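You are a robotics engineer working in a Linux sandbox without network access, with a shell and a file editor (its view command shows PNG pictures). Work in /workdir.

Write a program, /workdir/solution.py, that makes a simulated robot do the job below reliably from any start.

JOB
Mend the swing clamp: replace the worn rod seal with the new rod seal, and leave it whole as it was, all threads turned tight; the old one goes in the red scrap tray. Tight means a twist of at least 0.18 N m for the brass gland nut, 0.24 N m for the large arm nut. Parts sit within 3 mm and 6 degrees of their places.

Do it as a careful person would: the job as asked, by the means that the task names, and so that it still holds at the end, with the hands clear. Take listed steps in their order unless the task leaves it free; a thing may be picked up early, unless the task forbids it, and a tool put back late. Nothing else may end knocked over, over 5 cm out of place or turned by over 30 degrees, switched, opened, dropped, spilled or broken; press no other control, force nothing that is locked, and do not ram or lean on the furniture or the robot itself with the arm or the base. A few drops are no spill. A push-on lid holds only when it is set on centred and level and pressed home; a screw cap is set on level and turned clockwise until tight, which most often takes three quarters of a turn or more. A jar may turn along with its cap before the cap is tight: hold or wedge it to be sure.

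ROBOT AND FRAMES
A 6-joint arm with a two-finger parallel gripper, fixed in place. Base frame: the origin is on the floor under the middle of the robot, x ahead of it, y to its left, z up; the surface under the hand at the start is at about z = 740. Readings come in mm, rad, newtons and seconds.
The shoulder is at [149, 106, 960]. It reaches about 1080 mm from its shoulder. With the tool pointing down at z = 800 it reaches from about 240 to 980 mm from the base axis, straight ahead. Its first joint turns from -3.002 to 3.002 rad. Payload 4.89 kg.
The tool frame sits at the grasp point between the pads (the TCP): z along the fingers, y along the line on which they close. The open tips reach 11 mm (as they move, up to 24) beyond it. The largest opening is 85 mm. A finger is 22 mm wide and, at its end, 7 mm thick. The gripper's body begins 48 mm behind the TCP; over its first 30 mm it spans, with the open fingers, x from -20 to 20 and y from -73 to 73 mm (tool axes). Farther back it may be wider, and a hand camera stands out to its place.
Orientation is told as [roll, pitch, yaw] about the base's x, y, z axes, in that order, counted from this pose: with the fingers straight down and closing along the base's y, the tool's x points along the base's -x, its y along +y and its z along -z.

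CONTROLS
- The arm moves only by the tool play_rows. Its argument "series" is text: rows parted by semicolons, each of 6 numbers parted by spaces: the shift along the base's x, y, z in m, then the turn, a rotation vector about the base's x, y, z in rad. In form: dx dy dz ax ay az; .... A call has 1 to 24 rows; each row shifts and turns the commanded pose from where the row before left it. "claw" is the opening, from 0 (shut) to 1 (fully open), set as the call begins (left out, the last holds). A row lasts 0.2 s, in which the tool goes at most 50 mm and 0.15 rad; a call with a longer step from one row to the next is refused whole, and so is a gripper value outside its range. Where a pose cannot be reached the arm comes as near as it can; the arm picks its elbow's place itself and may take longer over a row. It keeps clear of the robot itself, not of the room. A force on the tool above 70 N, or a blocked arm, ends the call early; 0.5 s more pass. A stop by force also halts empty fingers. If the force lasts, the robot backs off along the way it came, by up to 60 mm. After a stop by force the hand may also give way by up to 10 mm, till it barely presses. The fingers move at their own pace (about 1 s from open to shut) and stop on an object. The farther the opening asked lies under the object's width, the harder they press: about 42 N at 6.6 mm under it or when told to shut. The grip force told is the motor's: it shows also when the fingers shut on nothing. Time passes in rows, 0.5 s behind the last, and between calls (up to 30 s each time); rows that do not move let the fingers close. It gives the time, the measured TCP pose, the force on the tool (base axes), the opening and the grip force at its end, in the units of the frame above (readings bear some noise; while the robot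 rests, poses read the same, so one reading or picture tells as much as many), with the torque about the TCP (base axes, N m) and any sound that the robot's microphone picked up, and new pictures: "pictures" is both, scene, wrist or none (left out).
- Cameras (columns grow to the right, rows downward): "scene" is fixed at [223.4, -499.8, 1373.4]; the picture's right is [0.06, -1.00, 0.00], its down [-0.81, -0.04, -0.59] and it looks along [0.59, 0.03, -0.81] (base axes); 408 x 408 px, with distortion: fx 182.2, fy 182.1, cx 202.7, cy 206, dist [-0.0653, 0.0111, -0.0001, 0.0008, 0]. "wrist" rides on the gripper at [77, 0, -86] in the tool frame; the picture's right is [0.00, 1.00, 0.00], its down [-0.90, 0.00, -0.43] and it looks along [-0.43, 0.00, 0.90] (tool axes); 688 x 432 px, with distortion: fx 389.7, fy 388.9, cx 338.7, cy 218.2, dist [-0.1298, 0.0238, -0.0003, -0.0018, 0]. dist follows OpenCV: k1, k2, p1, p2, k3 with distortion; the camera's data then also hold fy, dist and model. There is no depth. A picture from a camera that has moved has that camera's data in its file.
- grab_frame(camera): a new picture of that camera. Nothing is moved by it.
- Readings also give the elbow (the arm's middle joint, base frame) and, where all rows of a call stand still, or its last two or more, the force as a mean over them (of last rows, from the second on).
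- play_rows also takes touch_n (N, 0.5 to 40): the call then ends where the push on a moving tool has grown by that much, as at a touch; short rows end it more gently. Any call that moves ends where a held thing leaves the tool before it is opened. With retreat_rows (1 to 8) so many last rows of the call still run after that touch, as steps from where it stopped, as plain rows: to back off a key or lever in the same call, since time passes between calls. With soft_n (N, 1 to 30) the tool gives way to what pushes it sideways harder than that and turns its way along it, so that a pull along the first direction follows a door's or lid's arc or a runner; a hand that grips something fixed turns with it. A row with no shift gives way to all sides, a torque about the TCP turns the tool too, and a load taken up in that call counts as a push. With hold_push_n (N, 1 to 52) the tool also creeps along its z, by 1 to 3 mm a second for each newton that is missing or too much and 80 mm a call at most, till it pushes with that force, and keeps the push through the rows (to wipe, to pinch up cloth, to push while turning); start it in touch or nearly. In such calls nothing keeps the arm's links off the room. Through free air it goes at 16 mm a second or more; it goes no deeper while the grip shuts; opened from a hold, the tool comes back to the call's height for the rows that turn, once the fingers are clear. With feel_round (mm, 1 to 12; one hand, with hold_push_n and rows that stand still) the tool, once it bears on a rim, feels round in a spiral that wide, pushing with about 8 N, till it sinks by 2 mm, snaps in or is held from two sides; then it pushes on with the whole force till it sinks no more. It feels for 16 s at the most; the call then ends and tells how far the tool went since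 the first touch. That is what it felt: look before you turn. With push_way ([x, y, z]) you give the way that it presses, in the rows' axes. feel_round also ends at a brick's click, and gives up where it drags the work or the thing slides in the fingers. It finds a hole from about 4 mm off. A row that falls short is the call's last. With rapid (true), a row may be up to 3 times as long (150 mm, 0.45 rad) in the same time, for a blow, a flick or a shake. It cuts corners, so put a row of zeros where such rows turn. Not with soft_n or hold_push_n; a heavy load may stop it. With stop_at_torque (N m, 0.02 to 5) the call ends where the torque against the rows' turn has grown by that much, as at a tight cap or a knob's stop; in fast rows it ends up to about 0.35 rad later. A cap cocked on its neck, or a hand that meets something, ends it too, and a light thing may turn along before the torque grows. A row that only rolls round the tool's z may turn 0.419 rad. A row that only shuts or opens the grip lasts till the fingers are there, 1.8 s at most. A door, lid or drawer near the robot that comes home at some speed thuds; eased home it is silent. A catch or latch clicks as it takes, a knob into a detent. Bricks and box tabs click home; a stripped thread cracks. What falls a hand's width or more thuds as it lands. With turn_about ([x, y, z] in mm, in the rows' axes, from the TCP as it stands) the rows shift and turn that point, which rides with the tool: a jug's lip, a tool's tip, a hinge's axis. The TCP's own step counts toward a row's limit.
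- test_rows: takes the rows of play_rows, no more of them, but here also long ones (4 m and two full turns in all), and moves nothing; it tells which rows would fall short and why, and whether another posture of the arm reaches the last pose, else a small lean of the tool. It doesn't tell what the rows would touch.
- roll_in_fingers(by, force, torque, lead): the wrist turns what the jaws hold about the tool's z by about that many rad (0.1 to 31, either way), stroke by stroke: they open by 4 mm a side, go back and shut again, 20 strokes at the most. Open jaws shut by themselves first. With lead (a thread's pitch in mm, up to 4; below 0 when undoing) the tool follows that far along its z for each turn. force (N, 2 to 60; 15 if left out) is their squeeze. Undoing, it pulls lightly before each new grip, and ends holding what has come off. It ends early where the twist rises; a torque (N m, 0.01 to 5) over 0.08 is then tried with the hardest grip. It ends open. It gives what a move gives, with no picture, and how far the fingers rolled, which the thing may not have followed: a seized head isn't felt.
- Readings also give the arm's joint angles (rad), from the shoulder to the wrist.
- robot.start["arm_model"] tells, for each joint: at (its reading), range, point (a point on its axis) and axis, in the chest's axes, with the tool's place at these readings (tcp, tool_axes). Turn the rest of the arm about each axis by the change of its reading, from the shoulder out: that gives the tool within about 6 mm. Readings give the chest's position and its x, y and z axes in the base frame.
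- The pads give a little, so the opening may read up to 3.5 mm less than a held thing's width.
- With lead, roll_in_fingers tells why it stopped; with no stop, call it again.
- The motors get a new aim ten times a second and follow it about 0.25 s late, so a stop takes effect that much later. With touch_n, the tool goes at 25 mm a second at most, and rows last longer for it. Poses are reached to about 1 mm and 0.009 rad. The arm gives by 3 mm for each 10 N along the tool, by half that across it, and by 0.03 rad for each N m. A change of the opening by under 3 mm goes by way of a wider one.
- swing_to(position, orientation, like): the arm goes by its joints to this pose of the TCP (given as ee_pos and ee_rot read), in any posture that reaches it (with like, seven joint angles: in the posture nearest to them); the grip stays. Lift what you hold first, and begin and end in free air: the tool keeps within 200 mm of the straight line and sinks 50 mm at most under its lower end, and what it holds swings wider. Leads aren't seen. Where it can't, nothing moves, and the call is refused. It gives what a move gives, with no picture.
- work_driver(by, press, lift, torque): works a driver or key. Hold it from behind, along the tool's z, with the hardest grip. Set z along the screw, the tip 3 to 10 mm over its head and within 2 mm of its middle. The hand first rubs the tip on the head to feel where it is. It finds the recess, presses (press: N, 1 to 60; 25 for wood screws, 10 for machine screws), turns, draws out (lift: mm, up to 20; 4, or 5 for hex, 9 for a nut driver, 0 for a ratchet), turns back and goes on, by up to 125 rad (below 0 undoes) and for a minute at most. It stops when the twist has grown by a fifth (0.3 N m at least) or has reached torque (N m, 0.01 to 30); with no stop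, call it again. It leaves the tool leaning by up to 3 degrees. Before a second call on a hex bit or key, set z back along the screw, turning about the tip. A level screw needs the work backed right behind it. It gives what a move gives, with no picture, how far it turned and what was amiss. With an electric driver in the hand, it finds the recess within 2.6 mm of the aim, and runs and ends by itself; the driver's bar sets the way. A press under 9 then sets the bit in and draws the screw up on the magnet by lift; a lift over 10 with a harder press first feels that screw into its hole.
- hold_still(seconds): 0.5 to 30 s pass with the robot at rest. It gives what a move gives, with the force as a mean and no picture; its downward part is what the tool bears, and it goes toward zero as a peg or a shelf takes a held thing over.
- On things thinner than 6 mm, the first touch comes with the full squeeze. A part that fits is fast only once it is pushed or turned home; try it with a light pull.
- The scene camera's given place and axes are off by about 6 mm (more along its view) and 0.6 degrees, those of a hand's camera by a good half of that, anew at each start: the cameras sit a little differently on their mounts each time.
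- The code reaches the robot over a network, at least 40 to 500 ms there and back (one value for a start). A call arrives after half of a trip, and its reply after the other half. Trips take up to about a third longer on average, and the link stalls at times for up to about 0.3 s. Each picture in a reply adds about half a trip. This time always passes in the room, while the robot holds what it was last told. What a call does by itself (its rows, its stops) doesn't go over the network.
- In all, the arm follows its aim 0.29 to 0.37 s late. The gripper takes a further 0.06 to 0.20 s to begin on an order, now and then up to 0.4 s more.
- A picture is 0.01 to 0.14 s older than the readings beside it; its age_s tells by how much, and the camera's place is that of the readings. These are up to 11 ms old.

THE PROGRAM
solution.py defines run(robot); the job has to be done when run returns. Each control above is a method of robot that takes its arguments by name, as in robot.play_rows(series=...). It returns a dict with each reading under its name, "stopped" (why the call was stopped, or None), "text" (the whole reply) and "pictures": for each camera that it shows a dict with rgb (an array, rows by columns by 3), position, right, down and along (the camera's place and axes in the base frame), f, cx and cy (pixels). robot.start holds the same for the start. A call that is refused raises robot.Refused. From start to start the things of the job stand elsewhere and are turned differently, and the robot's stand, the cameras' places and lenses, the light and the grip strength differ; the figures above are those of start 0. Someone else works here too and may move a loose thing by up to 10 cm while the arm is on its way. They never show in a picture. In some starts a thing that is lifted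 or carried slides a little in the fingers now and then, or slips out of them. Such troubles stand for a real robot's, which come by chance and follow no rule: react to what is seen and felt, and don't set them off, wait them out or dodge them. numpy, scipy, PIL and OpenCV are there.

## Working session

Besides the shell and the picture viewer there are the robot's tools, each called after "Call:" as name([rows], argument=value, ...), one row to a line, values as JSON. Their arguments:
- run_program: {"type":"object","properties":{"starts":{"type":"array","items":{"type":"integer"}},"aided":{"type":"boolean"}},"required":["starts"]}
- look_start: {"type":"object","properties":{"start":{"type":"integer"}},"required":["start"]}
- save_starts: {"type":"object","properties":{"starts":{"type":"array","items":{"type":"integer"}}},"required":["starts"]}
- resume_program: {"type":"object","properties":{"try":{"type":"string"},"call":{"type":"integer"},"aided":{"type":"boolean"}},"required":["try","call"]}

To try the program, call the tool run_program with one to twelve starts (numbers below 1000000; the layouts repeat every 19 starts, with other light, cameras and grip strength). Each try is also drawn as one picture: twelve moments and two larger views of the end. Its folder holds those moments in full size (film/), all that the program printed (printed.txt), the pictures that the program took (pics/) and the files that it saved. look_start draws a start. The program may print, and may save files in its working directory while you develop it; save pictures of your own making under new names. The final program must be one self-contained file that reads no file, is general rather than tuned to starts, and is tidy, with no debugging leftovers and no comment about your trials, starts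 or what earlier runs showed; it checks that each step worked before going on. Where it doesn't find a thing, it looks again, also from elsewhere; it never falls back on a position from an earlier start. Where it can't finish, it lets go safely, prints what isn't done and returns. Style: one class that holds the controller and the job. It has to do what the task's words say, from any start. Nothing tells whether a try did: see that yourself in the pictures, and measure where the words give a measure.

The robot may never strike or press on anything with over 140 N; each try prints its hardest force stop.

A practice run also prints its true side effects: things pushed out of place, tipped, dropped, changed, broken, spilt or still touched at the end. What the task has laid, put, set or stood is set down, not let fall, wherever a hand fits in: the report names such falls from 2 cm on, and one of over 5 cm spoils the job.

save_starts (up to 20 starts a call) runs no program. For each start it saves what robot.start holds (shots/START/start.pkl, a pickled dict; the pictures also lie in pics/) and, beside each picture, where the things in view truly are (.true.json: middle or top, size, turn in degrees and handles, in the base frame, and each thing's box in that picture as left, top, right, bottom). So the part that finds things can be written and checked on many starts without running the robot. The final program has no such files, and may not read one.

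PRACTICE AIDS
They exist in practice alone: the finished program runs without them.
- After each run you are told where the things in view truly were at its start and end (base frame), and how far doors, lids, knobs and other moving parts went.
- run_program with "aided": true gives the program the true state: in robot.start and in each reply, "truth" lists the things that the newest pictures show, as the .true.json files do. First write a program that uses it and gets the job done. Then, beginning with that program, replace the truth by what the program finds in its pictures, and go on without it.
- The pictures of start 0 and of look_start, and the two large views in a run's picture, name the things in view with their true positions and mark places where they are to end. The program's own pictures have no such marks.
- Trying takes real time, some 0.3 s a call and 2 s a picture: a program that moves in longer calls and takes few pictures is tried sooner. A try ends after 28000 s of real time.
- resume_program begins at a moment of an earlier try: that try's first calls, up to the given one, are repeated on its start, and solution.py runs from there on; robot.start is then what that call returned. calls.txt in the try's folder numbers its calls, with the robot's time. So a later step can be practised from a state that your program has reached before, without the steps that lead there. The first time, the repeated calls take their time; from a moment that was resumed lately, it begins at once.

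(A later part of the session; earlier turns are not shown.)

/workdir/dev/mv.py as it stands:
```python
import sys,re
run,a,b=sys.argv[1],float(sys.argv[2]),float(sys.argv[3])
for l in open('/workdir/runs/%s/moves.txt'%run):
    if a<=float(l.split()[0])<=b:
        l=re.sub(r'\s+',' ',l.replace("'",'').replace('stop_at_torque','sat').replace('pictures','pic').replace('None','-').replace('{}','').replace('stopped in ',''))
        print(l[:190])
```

Call:
run_program(starts=[134,137,146,147,148,149,150,151,152,153,154,155], aided=true)

```text
start 134: the program ran to its end; ended at 1382 s after 708 calls; force stops 0; side effects: none; picture: runs/046_start134/film.png
truly, at the start (base frame, mm): new rod seal middle [609.0, -425.0, 749.0], turned 53.0 degrees; gland plate middle [790.0, -320.0, 815.0], turned -90.0 degrees; clamp arm middle [755.0, -320.0, 871.0], turned -90.0 degrees; brass gland nut middle [790.0, -274.0, 833.0], turned -90.0 degrees; brass gland nut middle [790.0, -366.0, 833.0], turned -90.0 degrees; large arm nut middle [790.0, -320.0, 893.0], turned -90.0 degrees; scrap top [810.0, -80.0, 744.0], turned -90.0 degrees
truly, at the end (base frame, mm): gland plate middle [790.0, -320.0, 815.0], turned -90.0 degrees; clamp arm middle [755.0, -319.0, 871.0], turned -91.0 degrees; brass gland nut middle [790.0, -274.0, 833.0], turned 175.0 degrees; brass gland nut middle [790.0, -366.0, 833.0], turned -127.0 degrees; large arm nut middle [790.0, -320.0, 893.0], turned -109.0 degrees; worn rod seal middle [812.0, -79.0, 753.0], turned -90.0 degrees; scrap top [810.0, -80.0, 744.0], turned -90.0 degrees; red scrap tray middle [810.0, -80.0, 755.0], turned -90.0 degrees; leaflet middle [1028.0, -238.0, 873.0], turned -99.0 degrees
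The brass gland nut is tightened to 0.27 N m.
The brass gland nut is tightened to 0.28 N m.
The large arm nut is tightened to 0.35 N m.
The clamp is mended.

start 137: the program ran to its end; ended at 1423 s after 792 calls; force stops 0; side effects: none; picture: runs/046_start137/film.png
truly, at the start (base frame, mm): new rod seal middle [672.0, -392.0, 749.0], turned -174.0 degrees; gland plate middle [840.0, -220.0, 815.0], turned -90.0 degrees; clamp arm middle [805.0, -220.0, 871.0], turned -90.0 degrees; brass gland nut middle [840.0, -174.0, 833.0], turned -90.0 degrees; brass gland nut middle [840.0, -266.0, 833.0], turned -90.0 degrees; large arm nut middle [840.0, -220.0, 893.0], turned -90.0 degrees; scrap top [860.0, 20.0, 744.0], turned -90.0 degrees
truly, at the end (base frame, mm): gland plate middle [840.0, -220.0, 815.0], turned -90.0 degrees; clamp arm middle [805.0, -219.0, 871.0], turned -92.0 degrees; brass gland nut middle [840.0, -174.0, 833.0], turned -137.0 degrees; brass gland nut middle [840.0, -266.0, 833.0], turned -115.0 degrees; large arm nut middle [840.0, -220.0, 893.0], turned -44.0 degrees; worn rod seal middle [862.0, 24.0, 753.0], turned 90.0 degrees; scrap top [860.0, 20.0, 744.0], turned -90.0 degrees; red scrap tray middle [860.0, 20.0, 755.0], turned -90.0 degrees
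The brass gland nut is tightened to 0.30 N m.
The brass gland nut is tightened to 0.28 N m.
Setback: the large arm nut is no longer where it was seen.
The large arm nut is tightened to 0.42 N m.
The clamp is mended.

start 146: the program ran to its end; ended at 1490 s after 739 calls; force stops 0; side effects: none; picture: runs/046_start146/film.png
truly, at the start (base frame, mm): new rod seal middle [711.0, -356.0, 749.0], turned -20.0 degrees; gland plate middle [840.0, -220.0, 815.0], turned -90.0 degrees; clamp arm middle [805.0, -220.0, 871.0], turned -90.0 degrees; brass gland nut middle [840.0, -174.0, 833.0], turned -90.0 degrees; brass gland nut middle [840.0, -266.0, 833.0], turned -90.0 degrees; large arm nut middle [840.0, -220.0, 893.0], turned -90.0 degrees; scrap top [860.0, 20.0, 744.0], turned -90.0 degrees
truly, at the end (base frame, mm): gland plate middle [840.0, -220.0, 815.0], turned -90.0 degrees; clamp arm middle [805.0, -219.0, 871.0], turned -92.0 degrees; brass gland nut middle [840.0, -174.0, 833.0], turned 153.0 degrees; brass gland nut middle [840.0, -266.0, 833.0], turned -28.0 degrees; large arm nut middle [840.0, -220.0, 893.0], turned -108.0 degrees; worn rod seal middle [862.0, 21.0, 753.0], turned 90.0 degrees; scrap top [860.0, 20.0, 744.0], turned -90.0 degrees; red scrap tray middle [860.0, 20.0, 755.0], turned -90.0 degrees; leaflet middle [1029.0, -135.0, 873.0], turned -88.0 degrees
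The brass gland nut is tightened to 0.29 N m.
The brass gland nut is tightened to 0.29 N m.
The large arm nut is tightened to 0.39 N m.
The clamp is mended.

start 147: the program ran to its end; ended at 1697 s after 887 calls; force stops 0; side effects: none; picture: runs/046_start147/film.png
truly, at the start (base frame, mm): new rod seal middle [685.0, -523.0, 749.0], turned -151.0 degrees; gland plate middle [740.0, -370.0, 815.0], turned -90.0 degrees; clamp arm middle [705.0, -370.0, 871.0], turned -90.0 degrees; scrap top [760.0, -130.0, 744.0], turned -90.0 degrees; red scrap tray middle [760.0, -130.0, 755.0], turned -90.0 degrees
truly, at the end (base frame, mm): gland plate middle [740.0, -370.0, 815.0], turned -90.0 degrees; clamp arm middle [705.0, -369.0, 871.0], turned -91.0 degrees; brass gland nut middle [740.0, -324.0, 833.0], turned -50.0 degrees; brass gland nut middle [740.0, -416.0, 833.0], turned -152.0 degrees; large arm nut middle [740.0, -370.0, 893.0], turned -20.0 degrees; worn rod seal middle [760.0, -130.0, 753.0], turned -89.0 degrees; scrap top [760.0, -130.0, 744.0], turned -90.0 degrees; red scrap tray middle [760.0, -130.0, 755.0], turned -90.0 degrees
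Setback: the large arm nut slipped out of the fingers.
Setback: the gland plate slipped out of the fingers.
Setback: the brass gland nut slipped out of the fingers.
The brass gland nut is tightened to 0.30 N m.
The brass gland nut is tightened to 0.29 N m.
The large arm nut is tightened to 0.36 N m.
The clamp is mended.

start 148: the program ran to its end; ended at 1498 s after 705 calls; force stops 0; side effects: none; picture: runs/046_start148/film.png
truly, at the start (base frame, mm): new rod seal middle [671.0, -188.0, 749.0], turned 20.0 degrees; gland plate middle [740.0, -320.0, 815.0], turned -90.0 degrees; clamp arm middle [705.0, -320.0, 871.0], turned -90.0 degrees; brass gland nut middle [740.0, -274.0, 833.0], turned -90.0 degrees; brass gland nut middle [740.0, -366.0, 833.0], turned -90.0 degrees; large arm nut middle [740.0, -320.0, 893.0], turned -90.0 degrees; scrap top [760.0, -80.0, 744.0], turned -90.0 degrees; red scrap tray middle [760.0, -80.0, 755.0], turned -90.0 degrees
truly, at the end (base frame, mm): gland plate middle [740.0, -320.0, 815.0], turned -91.0 degrees; clamp arm middle [705.0, -319.0, 871.0], turned -92.0 degrees; brass gland nut middle [740.0, -274.0, 833.0], turned -153.0 degrees; brass gland nut middle [740.0, -366.0, 833.0], turned -138.0 degrees; large arm nut middle [740.0, -320.0, 893.0], turned -108.0 degrees; worn rod seal middle [762.0, -76.0, 753.0], turned -90.0 degrees; scrap top [760.0, -80.0, 744.0], turned -90.0 degrees; red scrap tray middle [760.0, -80.0, 755.0], turned -90.0 degrees; leaflet middle [981.0, -277.0, 873.0], turned -89.0 degrees
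The brass gland nut is tightened to 0.30 N m.
The brass gland nut is tightened to 0.28 N m.
The large arm nut is tightened to 0.38 N m.
The clamp is mended.

start 149: the program ran to its end; ended at 1249 s after 650 calls; force stops 0; side effects: none; picture: runs/046_start149/film.png
truly, at the start (base frame, mm): new rod seal middle [604.0, -382.0, 749.0], turned -58.0 degrees; gland plate middle [790.0, -170.0, 815.0], turned -90.0 degrees; clamp arm middle [755.0, -170.0, 871.0], turned -90.0 degrees; brass gland nut middle [790.0, -216.0, 833.0], turned -90.0 degrees; large arm nut middle [790.0, -170.0, 893.0], turned -90.0 degrees; scrap top [810.0, 70.0, 744.0], turned -90.0 degrees; yellow-ringed chuck middle [685.0, -555.0, 803.0], turned 0.0 degrees; red-ringed chuck middle [765.0, -555.0, 803.0], turned -90.0 degrees; blue-ringed chuck middle [685.0, -635.0, 803.0], turned 0.0 degrees
truly, at the end (base frame, mm): new rod seal middle [604.0, -382.0, 749.0], turned -58.0 degrees; gland plate middle [795.0, -177.0, 880.0], turned 51.0 degrees; clamp arm middle [695.0, -338.0, 748.0], turned 0.0 degrees; brass gland nut middle [767.0, -327.0, 749.0], turned -42.0 degrees; brass gland nut middle [694.0, 58.0, 749.0], turned -25.0 degrees; large arm nut middle [705.0, -26.0, 750.0], turned 157.0 degrees; worn rod seal middle [790.0, -170.0, 809.0], turned -90.0 degrees; scrap top [810.0, 70.0, 744.0], turned -90.0 degrees; red scrap tray middle [810.0, 70.0, 755.0], turned -90.0 degrees
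Setback: the gland plate slipped out of the fingers.
Setback: the gland plate is no longer where it was seen.
Setback: the gland plate is no longer where it was seen.
Setback: the hand was stopped on its way.
Setback: the gland plate was not found.
Setback: the gland plate is no longer where it was seen.
Setback: a place is out of reach.
Setback: a place is out of reach.
Stopped, as 8 attempts failed. Not done: take off the gland plate; put the worn rod seal in the scrap tray; fit the new rod seal; fit the gland plate; fit the brass gland nut; fit the brass gland nut; fit the clamp arm; fit the large arm nut; see that the worn rod seal is still in the tray.

start 150: the program ran to its end; ended at 1564 s after 821 calls; force stops 0; side effects: none; picture: runs/046_start150/film.png
truly, at the start (base frame, mm): new rod seal middle [644.0, -137.0, 749.0], turned -81.0 degrees; gland plate middle [740.0, -270.0, 815.0], turned -90.0 degrees; clamp arm middle [705.0, -270.0, 871.0], turned -90.0 degrees; brass gland nut middle [740.0, -224.0, 833.0], turned -90.0 degrees; brass gland nut middle [740.0, -316.0, 833.0], turned -90.0 degrees; large arm nut middle [740.0, -270.0, 893.0], turned -90.0 degrees; scrap top [760.0, -30.0, 744.0], turned -90.0 degrees; red scrap tray middle [760.0, -30.0, 755.0], turned -90.0 degrees
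truly, at the end (base frame, mm): gland plate middle [740.0, -270.0, 815.0], turned -90.0 degrees; clamp arm middle [705.0, -269.0, 871.0], turned -91.0 degrees; brass gland nut middle [740.0, -224.0, 833.0], turned 176.0 degrees; brass gland nut middle [740.0, -316.0, 833.0], turned -92.0 degrees; large arm nut middle [740.0, -270.0, 893.0], turned 34.0 degrees; worn rod seal middle [760.0, -28.0, 753.0], turned -90.0 degrees; scrap top [760.0, -30.0, 744.0], turned -90.0 degrees; red scrap tray middle [760.0, -30.0, 755.0], turned -90.0 degrees; leaflet middle [941.0, -211.0, 873.0], turned -89.0 degrees
Setback: the large arm nut slipped out of the fingers.
Setback: the large arm nut is no longer where it was seen.
The brass gland nut is tightened to 0.29 N m.
The brass gland nut is tightened to 0.27 N m.
The large arm nut is tightened to 0.40 N m.
The clamp is mended.

start 151: the program ran to its end; ended at 1591 s after 816 calls; force stops 0; side effects: none; picture: runs/046_start151/film.png
truly, at the start (base frame, mm): new rod seal middle [797.0, -48.0, 749.0], turned 10.0 degrees; gland plate middle [840.0, -170.0, 815.0], turned -90.0 degrees; clamp arm middle [805.0, -170.0, 871.0], turned -90.0 degrees; brass gland nut middle [840.0, -216.0, 833.0], turned -90.0 degrees; large arm nut middle [840.0, -170.0, 893.0], turned -90.0 degrees; scrap top [860.0, 70.0, 744.0], turned -90.0 degrees
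truly, at the end (base frame, mm): gland plate middle [840.0, -170.0, 815.0], turned -90.0 degrees; clamp arm middle [805.0, -169.0, 871.0], turned -92.0 degrees; brass gland nut middle [840.0, -124.0, 833.0], turned -160.0 degrees; brass gland nut middle [840.0, -216.0, 833.0], turned -112.0 degrees; large arm nut middle [840.0, -170.0, 893.0], turned -109.0 degrees; worn rod seal middle [861.0, 73.0, 753.0], turned 90.0 degrees; scrap top [860.0, 70.0, 744.0], turned -90.0 degrees; red scrap tray middle [860.0, 70.0, 755.0], turned -90.0 degrees
Setback: the new rod seal is no longer where it was seen.
Setback: the new rod seal is no longer where it was seen.
The brass gland nut is tightened to 0.28 N m.
The brass gland nut is tightened to 0.28 N m.
Setback: the clamp arm is no longer where it was seen.
Setback: the clamp arm is no longer where it was seen.
The large arm nut is tightened to 0.41 N m.
The clamp is mended.

start 152: the program ran to its end; ended at 1416 s after 718 calls; force stops 0; side effects: none; picture: runs/046_start152/film.png
truly, at the start (base frame, mm): new rod seal middle [806.0, -373.0, 749.0], turned 136.0 degrees; gland plate middle [790.0, -220.0, 815.0], turned -90.0 degrees; clamp arm middle [755.0, -220.0, 871.0], turned -90.0 degrees; brass gland nut middle [790.0, -174.0, 833.0], turned -90.0 degrees; brass gland nut middle [790.0, -266.0, 833.0], turned -90.0 degrees; large arm nut middle [790.0, -220.0, 893.0], turned -90.0 degrees; scrap top [810.0, 20.0, 744.0], turned -90.0 degrees
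truly, at the end (base frame, mm): gland plate middle [790.0, -220.0, 815.0], turned -90.0 degrees; clamp arm middle [755.0, -220.0, 871.0], turned -91.0 degrees; brass gland nut middle [790.0, -174.0, 833.0], turned -142.0 degrees; brass gland nut middle [790.0, -266.0, 833.0], turned -114.0 degrees; large arm nut middle [790.0, -220.0, 893.0], turned -108.0 degrees; worn rod seal middle [811.0, 21.0, 753.0], turned 90.0 degrees; scrap top [810.0, 20.0, 744.0], turned -90.0 degrees; red scrap tray middle [810.0, 20.0, 755.0], turned -90.0 degrees
The brass gland nut is tightened to 0.29 N m.
The brass gland nut is tightened to 0.29 N m.
The large arm nut is tightened to 0.37 N m.
The clamp is mended.

start 153: the program ran to its end; ended at 1507 s after 755 calls; force stops 0; side effects: none; picture: runs/046_start153/film.png
truly, at the start (base frame, mm): new rod seal middle [609.0, -425.0, 749.0], turned 53.0 degrees; gland plate middle [790.0, -320.0, 815.0], turned -90.0 degrees; clamp arm middle [755.0, -320.0, 871.0], turned -90.0 degrees; brass gland nut middle [790.0, -274.0, 833.0], turned -90.0 degrees; brass gland nut middle [790.0, -366.0, 833.0], turned -90.0 degrees; large arm nut middle [790.0, -320.0, 893.0], turned -90.0 degrees; scrap top [810.0, -80.0, 744.0], turned -90.0 degrees
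truly, at the end (base frame, mm): gland plate middle [790.0, -320.0, 815.0], turned -90.0 degrees; clamp arm middle [755.0, -319.0, 871.0], turned -92.0 degrees; brass gland nut middle [790.0, -274.0, 833.0], turned 161.0 degrees; brass gland nut middle [790.0, -366.0, 833.0], turned -23.0 degrees; large arm nut middle [790.0, -320.0, 893.0], turned -108.0 degrees; worn rod seal middle [811.0, -81.0, 753.0], turned -90.0 degrees; scrap top [810.0, -80.0, 744.0], turned -90.0 degrees; red scrap tray middle [810.0, -80.0, 755.0], turned -90.0 degrees; leaflet middle [1028.0, -238.0, 873.0], turned -99.0 degrees
The brass gland nut is tightened to 0.27 N m.
The brass gland nut is tightened to 0.27 N m.
The large arm nut is tightened to 0.44 N m.
The clamp is mended.

start 154: the program ran to its end; ended at 1430 s after 743 calls; force stops 0; side effects: none; picture: runs/046_start154/film.png
truly, at the start (base frame, mm): new rod seal middle [716.0, -309.0, 749.0], turned 76.0 degrees; gland plate middle [890.0, -270.0, 815.0], turned -90.0 degrees; clamp arm middle [855.0, -270.0, 871.0], turned -90.0 degrees; brass gland nut middle [890.0, -224.0, 833.0], turned -90.0 degrees; large arm nut middle [890.0, -270.0, 893.0], turned -90.0 degrees; scrap top [910.0, -30.0, 744.0], turned -90.0 degrees
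truly, at the end (base frame, mm): gland plate middle [890.0, -271.0, 815.0], turned -90.0 degrees; clamp arm middle [794.0, -438.0, 748.0], turned 0.0 degrees; brass gland nut middle [890.0, -224.0, 833.0], turned -139.0 degrees; brass gland nut middle [783.0, -143.0, 751.0], turned 45.0 degrees; large arm nut middle [806.0, -125.0, 750.0], turned 157.0 degrees; worn rod seal middle [912.0, -32.0, 753.0], turned -90.0 degrees; scrap top [910.0, -30.0, 744.0], turned -90.0 degrees; red scrap tray middle [910.0, -30.0, 755.0], turned -90.0 degrees
Setback: the gland plate is no longer where it was seen.
The brass gland nut is tightened to 0.26 N m.
Setback: the brass gland nut slipped out of the fingers.
Setback: the brass gland nut slipped out of the fingers.
Setback: the brass gland nut slipped out of the fingers.
Setback: the brass gland nut is no longer where it was seen.
Setback: the brass gland nut is no longer where it was seen.
Setback: the brass gland nut is no longer where it was seen.
Setback: the brass gland nut is no longer where it was seen.
Setback: the brass gland nut is no longer where it was seen.
Stopped, as 8 attempts failed. Not done: fit the brass gland nut; fit the clamp arm; fit the large arm nut; see that the worn rod seal is still in the tray.

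start 155: the program ran to its end; ended at 1622 s after 717 calls; force stops 0; side effects: none; picture: runs/046_start155/film.png
truly, at the start (base frame, mm): new rod seal middle [765.0, -367.0, 749.0], turned 164.0 degrees; gland plate middle [840.0, -170.0, 815.0], turned -90.0 degrees; clamp arm middle [805.0, -170.0, 871.0], turned -90.0 degrees; brass gland nut middle [840.0, -124.0, 833.0], turned -90.0 degrees; brass gland nut middle [840.0, -216.0, 833.0], turned -90.0 degrees; large arm nut middle [840.0, -170.0, 893.0], turned -90.0 degrees; scrap top [860.0, 70.0, 744.0], turned -90.0 degrees
truly, at the end (base frame, mm): gland plate middle [840.0, -170.0, 815.0], turned -90.0 degrees; clamp arm middle [805.0, -169.0, 871.0], turned -91.0 degrees; brass gland nut middle [840.0, -124.0, 833.0], turned -71.0 degrees; brass gland nut middle [840.0, -216.0, 833.0], turned -139.0 degrees; large arm nut middle [840.0, -170.0, 893.0], turned -108.0 degrees; worn rod seal middle [858.0, 73.0, 753.0], turned 90.0 degrees; scrap top [860.0, 70.0, 744.0], turned -90.0 degrees; red scrap tray middle [860.0, 70.0, 755.0], turned -90.0 degrees; leaflet middle [1068.0, -145.0, 873.0], turned -86.0 degrees
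The brass gland nut is tightened to 0.28 N m.
Setback: the brass gland nut is no longer where it was seen.
The brass gland nut is tightened to 0.26 N m.
The large arm nut is tightened to 0.36 N m.
The clamp is mended.
```

```bash
cd /workdir/runs/046_start149 && grep -v share log.txt | awk '$1>470' | cut -c1-200 | awk '!/fit v/ || /q0\.[5-9]/ || /q1/ || /height_on_seat/' | head -100; cd /workdir; python3 dev/mv.py 046_start149 470 560 | cut -c1-250 | tail -32
```

```text
   532   fit v18 measure_hold GLAND_NUT q0.83 [ 767.03 -337.8   915.61] [ 0.23 -0.19 89.74] brass gla err [0.07 0.17 0.61] yaw -42.0 tilt 0
   532   fit v18 measure_hold GLAND_NUT q0.92 [ 768.09 -337.78  914.66] [-0.71 -0.19 89.74] brass gla err [ 0.98  0.19 -0.34] yaw -42.0 tilt 0
   532   fit v18 measure_hold GLAND_NUT q0.92 [ 767.62 -337.79  915.04] [-0.14 -0.19 89.74] brass gla err [0.6  0.19 0.04] yaw -42.0 tilt 0
   532   slid brass gland nut True [ 2.05 -0.07  0.05  0.   -0.19 -0.  ]
   544 STEP remove gland plate calls 204
   551   fit v19 height_on_seat PLATE q1.00 [ 789.89 -169.61  806.88] [ 0.   -0.    0.04] gland pla err [-0.11  0.39  0.88] yaw -90.0 tilt 0
   568 PRINT Setback: the gland plate slipped out of the fingers.
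   568 RECOVER
   581   fit v21 match_lying PLATE q0.61 [ 786.67 -133.05  765.2 ] [ 45.    90.   138.18] worn rod  err [ -3.83  45.94 -43.8 ] yaw -90.0 tilt 0
   581   fit v21 match_lying PLATE q0.50 [ 781.83 -132.47  775.24] [ 45.    90.   139.97] worn rod  err [ -8.95  46.5  -33.76] yaw -90.0 tilt 0
   581   fit v21 match_lying PLATE q0.50 [ 782.3  -133.14  776.29] [-44.38  87.9   49.68] worn rod  err [ -8.34  45.83 -32.47] yaw -90.0 tilt 0
   581   fit v21 match_lying PLATE q0.57 [ 786.38 -132.76  765.2 ] [ 45.    90.   138.57] worn rod  err [ -4.18  46.22 -43.8 ] yaw -90.0 tilt 0
   581   fit v21 match_lying PLATE q0.63 [ 781.2  -133.03  775.2 ] [ 45.    90.   139.19] worn rod  err [ -9.46  45.94 -33.8 ] yaw -90.0 tilt 0
   581   fit v21 match_lying PLATE q0.55 [ 781.32 -133.45  775.57] [-2.76 88.27 90.8 ] worn rod  err [ -9.24  45.53 -33.16] yaw -90.0 tilt 0
   581   fit v21 match_lying PLATE q0.55 [ 784.13 -111.12  765.17] [-45.   -90.   143.01] worn rod  err [ -4.62  49.97 -43.83] yaw -90.0 tilt 0
   581   fit v21 match_lying PLATE q0.54 [ 778.14 -111.95  775.17] [-45.   -90.   142.92] worn rod  err [-10.62  49.14 -33.83] yaw -90.0 tilt 0
   581   fit v21 match_lying PLATE q0.54 [ 778.14 -111.9   775.23] [-164.2   -89.72  -97.7 ] worn rod  err [-10.59  49.19 -33.81] yaw -90.0 tilt 0
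   581   fit v21 match_lying PLATE q0.51 [ 785.07 -114.44  765.2 ] [-45.   -90.   139.08] worn rod  err [ -4.3   46.59 -43.8 ] yaw -90.0 tilt 0
   581   fit v21 match_lying PLATE q0.52 [ 785.17 -114.66  765.32] [172.61 -87.59 -78.87] worn rod  err [ -4.24  46.36 -44.06] yaw -90.0 tilt 0
   581   fit v21 match_lying PLATE q0.56 [ 780.46 -115.01  775.23] [-45.   -90.   139.04] worn rod  err [ -8.91  46.01 -33.77] yaw -90.0 tilt 0
   581   fit v21 match_lying PLATE q0.56 [ 780.47 -115.45  775.35] [-175.79  -88.35  -90.6 ] worn rod  err [ -8.96  45.58 -33.91] yaw -90.0 tilt 0
   581   fit v21 match_lying PLATE q0.53 [1092.43 -408.19  740.27] [ 0.   -0.   58.44] leaflet err [  65.43 -137.19 -123.73] yaw -80.0 tilt 0
   581   fit v21 match_lying PLATE q0.52 [1050.93 -407.88  765.1 ] [ 45.    90.   109.35] leaflet err [  27.83 -128.77 -107.9 ] yaw -80.0 tilt 0
   581   fit v21 match_lying PLATE q0.53 [1050.83 -408.12  765.12] [ 5.55 89.43 69.39] leaflet err [  27.8  -129.04 -107.79] yaw -80.0 tilt 0
   581   fit v21 match_lying PLATE q0.58 [1037.72 -401.51  775.11] [ 45.    90.   109.14] leaflet err [  14.65 -122.41  -97.89] yaw -80.0 tilt 0
   581   fit v21 match_lying PLATE q0.54 [1037.63 -401.74  775.15] [-0.76 89.53 63.16] leaflet err [  14.59 -122.66  -97.78] yaw -80.0 tilt 0
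   581   fit v21 match_lying PLATE q0.74 [1057.4   -74.88  764.99] [ 45.    90.   146.17] leaflet err [  28.66  204.95 -108.01] yaw -80.0 tilt 0
   581   fit v21 match_lying PLATE q0.78 [1057.64  -77.35  764.2 ] [ 18.59  86.48 117.34] leaflet err [  29.28  202.53 -108.27] yaw -80.0 tilt 0
   581   fit v21 match_lying PLATE q0.79 [1040.44  -78.28  765.15] [ 45.    90.   146.22] leaflet err [  11.69  201.55 -107.85] yaw -80.0 tilt 0
   581   fit v21 match_lying PLATE q0.83 [1040.4   -78.26  764.57] [  7.76  89.1  108.96] leaflet err [  11.66  201.57 -108.29] yaw -80.0 tilt 0
   581   fit v21 match_lying PLATE q0.78 [1027.58  -80.98  775.15] [ 45.    90.   146.18] leaflet err [ -1.17 198.84 -97.85] yaw -80.0 tilt 0
   581   fit v21 match_lying PLATE q0.84 [1027.56  -80.97  774.75] [  0.51  89.06 101.66] leaflet err [ -1.18 198.85 -98.1 ] yaw -80.0 tilt 0
   581   fit v21 match_lying PLATE q0.64 [1036.96  -63.64  764.46] [143.95 -88.13 -43.67] leaflet err [  11.56  198.5  -108.77] yaw -80.0 tilt 0
   581   fit v21 match_lying PLATE q0.64 [1024.63  -66.19  775.19] [-177.6   -88.49  -82.15] leaflet err [ -0.76 195.96 -98.04] yaw -80.0 tilt 0
   624   fit v25 match_lying PLATE q0.58 [ 823.68 -271.96  761.52] [ 21.87 -77.6  118.29] brass gla err [63.5  49.45 14.31] yaw -42.0 tilt 0
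   624   fit v25 match_lying PLATE q0.61 [ 822.09 -263.44  770.27] [ 11.89 -77.64 129.03] brass gla err [61.95 58.04 23.16] yaw -42.0 tilt 0
   624   fit v25 match_lying PLATE q0.51 [ 806.19 -318.68  762.12] [-178.72    8.06  -33.01] brass gla err [38.24  9.18  4.21] yaw -42.0 tilt 0
   624   fit v25 match_lying PLATE q0.52 [ 810.14 -315.38  764.12] [-55.67  82.39  78.97] brass gla err [36.81 17.98 15.79] yaw -42.0 tilt 0
   624   fit v25 match_lying PLATE q0.51 [ 809.25 -304.81  773.97] [-69.07  81.55  67.04] brass gla err [35.75 28.4  25.44] yaw -42.0 tilt 0
   624   fit v25 match_lying PLATE q0.59 [498.42  -8.82 765.22] [ 45.    90.   152.38] brass gla err [-198.27  -58.23   16.22] yaw -25.0 tilt 0
   624   fit v25 match_lying PLATE q0.53 [498.36  -9.43 765.61] [  3.24  87.76 113.64] brass gla err [-198.77  -59.     16.96] yaw -25.0 tilt 0
   624   fit v25 match_lying PLATE q0.58 [507.52  -6.21 775.22] [ -1.87  87.56 108.84] brass gla err [-189.66  -55.8    26.6 ] yaw -25.0 tilt 0
   624   fit v25 match_lying PLATE q0.52 [510.95  -8.18 765.27] [-169.3    89.3   -61.91] brass gla err [-185.74  -57.59   16.16] yaw -25.0 tilt 0
   624   fit v25 match_lying PLATE q0.51 [516.69  -3.79 775.23] [ 45.    90.   150.73] brass gla err [-179.75  -53.12   26.23] yaw -25.0 tilt 0
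   624   fit v25 match_lying PLATE q0.56 [517.5   -5.97 775.8 ] [ 135.1    89.11 -117.52] brass gla err [-179.19  -55.39   26.7 ] yaw -25.0 tilt 0
   646   fit v26 match_lying GLAND_NUT q0.87 [ 767.46 -327.19  740.17] [ 0. -0.  0.] brass gla err [ 0.46 -0.19  0.17] yaw -42.0 tilt 0
   646   fit v28 match_lying PLATE q0.52 [ 943.74 -380.16  762.05] [-8.25 64.32 -0.77] leaflet err [ -81.21 -111.97 -107.09] yaw -82.0 tilt 0
   646   fit v28 match_lying PLATE q0.59 [ 958.28 -377.88  772.94] [-173.11  -64.28 -179.28] leaflet err [ -82.76 -112.06 -103.93] yaw -82.0 tilt 0
   663 PRINT Setback: the gland plate is no longer where it was seen.
   663 RECOVER
   675   fit v30 match_lying PLATE q0.84 [ 957.22 -371.7   773.03] [-173.11  -64.28 -179.4 ] leaflet err [ -83.82 -105.86 -103.85] yaw -82.0 tilt 0
   675   fit v30 match_lying PLATE q0.77 [ 941.19 -374.02  765.23] [-6.89 64.28  0.62] leaflet err [ -83.77 -105.86 -103.89] yaw -82.0 tilt 0
   675   fit v30 match_lying PLATE q0.81 [ 940.95 -374.28  765.82] [-7.17 63.22  0.29] leaflet err [ -84.08 -106.11 -103.16] yaw -82.0 tilt 0
   696   fit v33 match_lying PLATE q0.57 [ 963.67 -364.23  772.69] [ 176.84  -82.36 -168.43] leaflet err [ -78.15  -98.53 -101.51] yaw -82.0 tilt 0
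   715 PRINT Setback: the gland plate is no longer where it was seen.
   715 RECOVER
   728   fit v35 match_lying PLATE q0.51 [1024.61 -495.91  777.32] [ 61.67  85.81 116.13] leaflet err [  -3.15 -221.6   -95.37] yaw -82.0 tilt 0
   728   fit v35 match_lying PLATE q0.51 [1032.17 -471.59  767.4 ] [-11.33 -83.58  79.44] leaflet err [  -4.17 -212.88 -104.62] yaw -82.0 tilt 0
   737   fit v36 match_lying PLATE q0.55 [ 516.33 -429.23  740.33] [-0.    4.05 -0.06] new rod s err [-87.03 -47.23   0.3 ] yaw -58.0 tilt 0
   737   fit v36 match_lying PLATE q0.57 [ 516.78 -425.11  746.32] [ 0.01  4.07 -0.08] new rod s err [-86.58 -43.11   6.3 ] yaw -58.0 tilt 0
   737   fit v36 match_lying PLATE q0.57 [ 517.45 -418.93  755.33] [-0.    4.05 -0.11] new rod s err [-85.91 -36.93  15.3 ] yaw -58.0 tilt 0
   737   fit v36 match_lying PLATE q0.51 [ 516.43 -439.22  740.27] [-0.06  3.63 -0.15] new rod s err [-87.   -57.21   0.25] yaw -58.0 tilt 0
   737   fit v36 match_lying PLATE q0.52 [ 516.83 -435.79  746.28] [-0.06  3.74 -0.16] new rod s err [-86.58 -53.78   6.26] yaw -58.0 tilt 0
   737   fit v36 match_lying PLATE q0.52 [ 517.49 -430.15  755.29] [-0.05  3.77 -0.14] new rod s err [-85.92 -48.14  15.27] yaw -58.0 tilt 0
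   737   fit v36 match_lying PLATE q0.66 [1062.05  -70.2   764.92] [ 45.    90.   145.63] red scrap err [ 250.39 -131.36    9.92] yaw -90.0 tilt 0
   737   fit v36 match_lying PLATE q0.81 [1061.98  -70.03  763.8 ] [-2.69 88.39 98.08] red scrap err [ 250.29 -131.19    9.05] yaw -90.0 tilt 0
   737   fit v36 match_lying PLATE q0.67 [1026.47  -58.89  773.46] [134.56 -87.81 -33.71] red scrap err [ 218.16 -137.73   18.22] yaw -90.0 tilt 0
   737   fit v36 match_lying PLATE q0.54 [ 781.85 -131.88  775.25] [ 45.    90.   140.16] worn rod  err [ -8.96  47.08 -33.75] yaw -90.0 tilt 0
   737   fit v36 match_lying PLATE q0.55 [ 782.12 -131.75  775.79] [-64.24  89.04  31.09] worn rod  err [ -8.71  47.21 -33.14] yaw -90.0 tilt 0
   737   fit v36 match_lying PLATE q0.53 [ 786.68 -131.62  765.28] [ 45.    90.   139.75] worn rod  err [ -4.07  47.35 -43.72] yaw -90.0 tilt 0
   737   fit v36 match_lying PLATE q0.53 [ 781.74 -131.94  775.27] [ 45.    90.   140.08] worn rod  err [ -9.05  47.03 -33.73] yaw -90.0 tilt 0
   737   fit v36 match_lying PLATE q0.51 [ 781.81 -132.01  775.86] [-28.4   88.99  66.65] worn rod  err [ -8.98  46.95 -33.  ] yaw -90.0 tilt 0
   737   fit v36 match_lying PLATE q0.58 [ 783.19 -111.3   765.19] [-45.   -90.   142.81] worn rod  err [ -5.59  49.79 -43.81] yaw -90.0 tilt 0
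   737   fit v36 match_lying PLATE q0.58 [ 783.3  -111.24  765.38] [-146.11  -89.79 -115.99] worn rod  err [ -5.47  49.85 -43.65] yaw -90.0 tilt 0
   737   fit v36 match_lying PLATE q0.58 [ 778.17 -112.01  775.17] [-45.  -90.  142.7] worn rod  err [-10.62  49.07 -33.83] yaw -90.0 tilt 0
   737   fit v36 match_lying PLATE q0.59 [ 778.17 -111.99  775.08] [ 12.55 -89.88  85.17] worn rod  err [-10.62  49.09 -33.9 ] yaw -90.0 tilt 0
   737   fit v36 match_lying PLATE q0.58 [ 783.45 -111.34  765.18] [-45.   -90.   142.64] worn rod  err [ -5.35  49.74 -43.82] yaw -90.0 tilt 0
   777   fit v40 match_lying PLATE q0.65 [489.38  10.41 765.24] [ 45.   90.  148.6] brass gla err [-206.74  -38.84   16.24] yaw -25.0 tilt 0
   777   fit v40 match_lying PLATE q0.66 [489.47  10.44 765.55] [-67.    89.27  36.58] brass gla err [-206.65  -38.82   16.6 ] yaw -25.0 tilt 0
   777   fit v40 match_lying PLATE q0.63 [496.6   12.14 775.23] [ 45.    90.   148.71] brass gla err [-199.53  -37.11   26.23] yaw -25.0 tilt 0
   777   fit v40 match_lying PLATE q0.67 [496.71  12.18 775.44] [-63.3   89.49  40.42] brass gla err [-199.43  -37.08   26.47] yaw -25.0 tilt 0
   777   fit v40 match_lying PLATE q0.57 [500.7   13.23 765.29] [ 45.    90.   148.74] brass gla err [-195.44  -36.03   16.29] yaw -25.0 tilt 0
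   777   fit v40 match_lying PLATE q0.57 [500.6   13.33 766.07] [ 20.63  89.48 124.53] brass gla err [-195.57  -35.93   17.15] yaw -25.0 tilt 0
   777   fit v40 match_lying PLATE q0.58 [507.94  14.95 775.31] [ 45.    90.   148.77] brass gla err [-188.2   -34.3    26.31] yaw -25.0 tilt 0
   777   fit v40 match_lying PLATE q0.59 [507.77  15.05 775.99] [-20.69  89.46  83.23] brass gla err [-188.39  -34.21   27.07] yaw -25.0 tilt 0
   777   fit v40 match_lying PLATE q0.54 [486.68  27.97 765.36] [-45.   -90.   148.21] brass gla err [-205.26  -38.79   16.36] yaw -25.0 tilt 0
   777   fit v40 match_lying PLATE q0.59 [486.17  28.07 766.6 ] [-103.22  -87.98 -153.19] brass gla err [-205.72  -38.68   17.53] yaw -25.0 tilt 0
   777   fit v40 match_lying PLATE q0.54 [493.43  29.67 775.36] [-45.   -90.   148.42] brass gla err [-198.49  -37.09   26.36] yaw -25.0 tilt 0
   777   fit v40 match_lying PLATE q0.58 [492.73  29.7  776.99] [-107.85  -88.01 -148.29] brass gla err [-199.11  -37.03   27.9 ] yaw -25.0 tilt 0
   777   fit v40 match_lying PLATE q0.57 [498.16  31.05 767.67] [-160.15  -89.22  -96.08] brass gla err [-193.7   -35.69   18.56] yaw -25.0 tilt 0
   777   fit v40 match_lying PLATE q0.50 [506.53  32.91 775.44] [-45.   -90.   148.57] brass gla err [-185.35  -33.84   26.44] yaw -25.0 tilt 0
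   777   fit v40 match_lying PLATE q0.53 [506.04  32.92 778.02] [159.58 -89.19 -55.82] brass gla err [-185.82  -33.82   28.9 ] yaw -25.0 tilt 0
   777   fit v40 match_lying PLATE q0.55 [ 831.98 -303.9   741.55] [  1.54 -11.32 127.77] brass gla err [66.25 21.85  1.37] yaw -42.0 tilt 0
   777   fit v40 match_lying PLATE q0.53 [ 824.32 -265.25  766.91] [  6.23 -76.73 132.21] brass gla err [63.89 55.95 19.96] yaw -42.0 tilt 0
   777   fit v40 match_lying PLATE q0.53 [ 822.38 -255.37  777.16] [ -2.1  -75.74 141.88] brass gla err [62.04 65.99 30.37] yaw -42.0 tilt 0
   812   fit v44 match_lying PLATE q0.53 [ 523.05 -275.65  765.74] [-12.87  87.4  -12.17] new rod s err [-71.96 106.46  17.14] yaw -58.0 tilt 0
   812   fit v44 match_lying PLATE q0.51 [ 527.21 -278.08  774.  ] [-72.62  85.31 -69.95] new rod s err [-67.8  104.35  25.22] yaw -58.0 tilt 0
   812   fit v44 match_lying PLATE q0.50 [ 528.51 -288.8   774.92] [-130.72   87.94 -130.03] new rod s err [-66.49  93.3   25.71] yaw -58.0 tilt 0
   812   fit v44 match_lying PLATE q0.62 [1002.48 -443.22  775.31] [  1.87 -86.53  85.41] leaflet err [ -48.95 -192.2   -97.14] yaw -86.0 tilt 0
   812   fit v44 match_lying PLATE q0.55 [ 995.45 -443.55  764.83] [  0.9  -86.67  86.18] leaflet err [ -56.01 -192.52 -107.64] yaw -86.0 tilt 0
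 483 8 34 aim [ 789.87 -123.96 857. ] [ 0. 0. -2.35] err [ 2.03 1.06 1.1 1.41 -5.66 -4.55] F [-1.2, 0.3, 1.2] M [0.0, 0.0, -0.02] w 33.7 g 0.0 
 487 12 0 aim [ 789.87 -123.96 861.32] [ 0. -0. -0.78] err [-1.47 1.46 -3.12 7.08 7.06 -7.34] F [-9.15, 0.82, -3.97] M [0.24, 0.05, -0.06] w 24.1 g 39.6 
 489 8 34 aim [ 789.87 -123.96 857.32] [ 0. 0. -2.35] err [ 1.63 1.16 0.38 -0. -2.83 -5.55] F [-0.3, -0.2, 0.8] M [-0.02, 0.01, -0.03] w 33.7 g 0.0 
 493 12 0 aim [ 789.87 -123.96 861.63] [ 0. -0. -0.78] err [-0.97 1.26 -3.53 4.24 8.49 -3.33] F [-9.67, 0.09, -4.01] M [0.1, 0.06, -0.02] w 23.8 g 40.4 
 495 8 34 aim [ 789.87 -123.96 857.63] [ 0. 0. -2.35] err [ 1.13 0.36 0.67 1.41 -4.25 -7.55] F [-0.6, -0.4, 0.3] M [0.0, 0.01, -0.01] w 33.6 g 0.0 
 499 12 0 aim [ 789.87 -123.96 861.94] [ 0. -0. -0.78] err [-0.47 0.86 -3.54 4.25 7.07 -5.33] F [-3.92, 0.77, -7.05] M [0.04, -0.02, -0.02] w 23.9 g 40.3 
 501 8 34 aim [ 789.87 -123.96 857.67] [ 0. 0. -2.35] err [ 1.73 0.46 -0.07 2.12 -4.95 -4.55] F [0.2, 0.5, 0.4] M [-0.01, -0.02, -0.01] w 33.4 g 0.0 
 504 12 0 aim [ 789.87 -123.96 861.99] [ 0. -0. -0.78] err [-0.57 0.96 -4.29 4.93 10.62 0.68] F [-7.04, -1.02, -5.93] M [0.07, 0.21, -0.02] w 24.1 g 39.9 
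 507 8 34 aim [ 789.87 -123.96 857.67] [ 0. 0. -2.35] err [ 1.93 1.36 0.43 -0.01 -2.83 -8.55] F [0.0, -0.1, -0.5] M [0.02, 0.0, 0.03] w 33.7 g 0.0 
 511 12 0 aim [ 789.87 -123.96 861.99] [ 0. -0. -0.78] err [-1.07 1.56 -3.29 6.35 9.2 -1.33] F [-8.39, 0.87, -5.78] M [0.05, 0.18, -0.04] w 24.1 g 39.8 
 513 8 34 aim [ 789.87 -123.96 857.67] [ 0. 0. -2.35] err [ 1.43 1.86 0.93 -2.12 -2.12 -5.55] F [-1.5, -0.4, -0.5] M [0.03, -0.02, 0.03] w 33.7 g 0.0 
 517 12 0 aim [ 789.87 -123.96 861.99] [ 0. -0. -0.78] err [-1.37 1.26 -2.79 7.79 7.77 -5.34] F [-7.75, -0.23, -6.01] M [0.1, 0.04, -0.02] w 23.8 g 39.7 
 519 8 34 aim [ 789.87 -123.96 857.67] [ 0. 0. -2.35] err [ 1.53 0.96 0.43 2.83 0. -1.54] F [1.1, -0.3, -0.4] M [0.0, -0.01, 0.01] w 33.6 g 0.1 
 523 12 0 aim [ 789.87 -123.96 861.99] [ 0. -0. -0.78] err [ 1.73 1.66 0.41 3.54 6.36 -3.33] F [-0.61, -0.08, -0.28] M [-0.01, -0.02, 0.02] w 24.0 g 40.4 
 524 4 - {touch_n: 6} aim [ 789.87 -123.96 869.99] [ 0. 0. -0.78] err [ 2.03 0.76 2.31 3.54 6.36 -3.33] F [-0.4, -0.6, 1.3] M [0.03, -0.03, -0.02] w 24.0 g 39.2 
 525 1 - {touch_n: 15} aim [ 789.87 -123.96 874.17] [ 0. 0. -0.78] err [ 0.63 1.06 1.43 3.54 6.36 -3.33] F [0.1, 0.0, -0.1] M [0.02, 0.03, 0.0] w 24.0 g 40.4 
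 527 2 - aim [ 789.87 -123.96 942.17] [ 0. 0. -0.78] err [ 1.23 -1.14 0.33 2.83 2.83 -3.34] F [-1.3, -0.1, -0.5] M [0.02, 0.03, -0.01] w 24.0 g 39.9 
 530 11 - aim [ 765.95 -337.96 942.17] [ 0. -0. -0.] err [ 1.15 -0.34 1.33 -1.99 9. -2.99] F [-0.09, -0.33, 0.17] M [0.0, -0.01, -0.01] w 24.0 g 40.6 
 531 3 - aim [ 765.95 -337.96 942.17] [ 0. -0. -0.] err [-0.35 0.16 -0.07 4. 0.99 -3. ] F [0.07, -0.35, -0.36] M [0.01, -0.01, 0.0] w 24.0 g 39.4 
 532 1 - {pic: wrist} aim [ 765.95 -337.96 942.17] [ 0. -0. -0.] err [-0.35 0.16 -0.17 4. 0.99 -3. ] F [0.02, -0.26, -0.36] M [0.01, -0.01, -0.02] w 24.0 g 39.7 
 534 1 - aim [ 764. -325.9 942.17] [ 0. 0. -0.] err [ 1.1 -0.1 -0.17 1.99 -3.36 -5. ] F [-0.1, -0.1, -0.8] M [0.01, 0.0, -0.01] w 24.0 g 39.4 
 536 8 - aim [ 764. -325.9 802.13] [ 0. 0. -0.] err [-1.4 2.8 1.27 3.99 -3.36 -3.01] F [0.09, 0.03, -0.79] M [-0.02, -0.04, -0.03] w 24.0 g 40.1 
 538 3 - aim [ 764. -325.9 802.13] [ 0. 0. -0.] err [ 0.7 -0.4 -0.83 3.99 -3.36 -3.01] F [-0.01, -0.27, -0.71] M [-0.02, 0.03, -0.01] w 24.0 g 39.3 
 541 16 - {touch_n: 3.0} aim [ 764. -325.9 767. ] [ 0. 0. -0.] err [ 1.8 -1.5 0. 4. -2.36 -3.01] F [0.5, 0.3, 0.1] M [0.0, -0.01, -0.02] w 24.0 g 39.8 row 14: the force on the tool changed b
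 542 1 34 aim [ 764. -325.9 767. ] [ 0. 0. -0.] err [ 1.8 -1.5 0. 4. -1.35 4.99] F [0.0, 0.23, 0.07] M [-0.01, -0.03, 0.02] w 33.4 g 0.0 
 544 6 - {touch_n: 15} aim [ 764. -325.9 797. ] [ 0. 0. -0.] err [ 1.3 -3. 0.1 4.01 -3.35 4.99] F [1.0, 0.2, 0.4] M [-0.02, -0.05, 0.0] w 33.4 g 0.0 
 546 4 62 aim [ 764. -325.9 942.17] [ 0. 0. -0.] err [ 0.7 -2.3 -1.77 2.01 -3.35 5. ] F [0.2, 0.0, 0.3] M [-0.01, 0.02, -0.01] w 62.6 g 0.0 
 549 14 62 aim [ 789.89 -134.96 931.67] [ 0. -0. -1.57] err [ 0.21 -1.54 -0.27 -4. -0.01 2.06] F [0.03, 0.09, 0.24] M [-0.04, 0.02, 0.0] w 62.6 g 0.1 
 550 3 - aim [ 789.89 -134.96 931.67] [ 0. -0. -1.57] err [ 1.01 -0.94 -0.17 -4. -0.01 2.06] F [0.09, 0.14, -0.07] M [-0.02, 0.0, 0.0] w 62.6 g 0.0 
 551 1 - {pic: wrist} aim [ 789.89 -134.96 931.67] [ 0. -0. -1.57] err [ 1.01 -0.94 -0.07 -4. -0.01 2.06] F [-0.28, 0.12, 0.01] M [0.0, 0.02, -0.02] w 62.6 g 0.0 
 558 26 - {touch_n: 4.0} aim [ 789.89 -134.96 830.38] [ 0. 0. -1.57] err [ 2.11 -0.14 0.82 -4. -0.01 2.06] F [-0.2, 0.2, -0.6] M [0.0, -0.03, -0.01] w 62.6 g 0.1 
 560 1 0 aim [ 789.89 -134.96 830.38] [ 0. 0. -1.57] err [ 0.71 -0.74 1.02 -0.01 5. 0.06] F [-4.53, 0.52, 2.17] M [0.11, -0.05, -0.01] w 50.3 g 39.3 
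```

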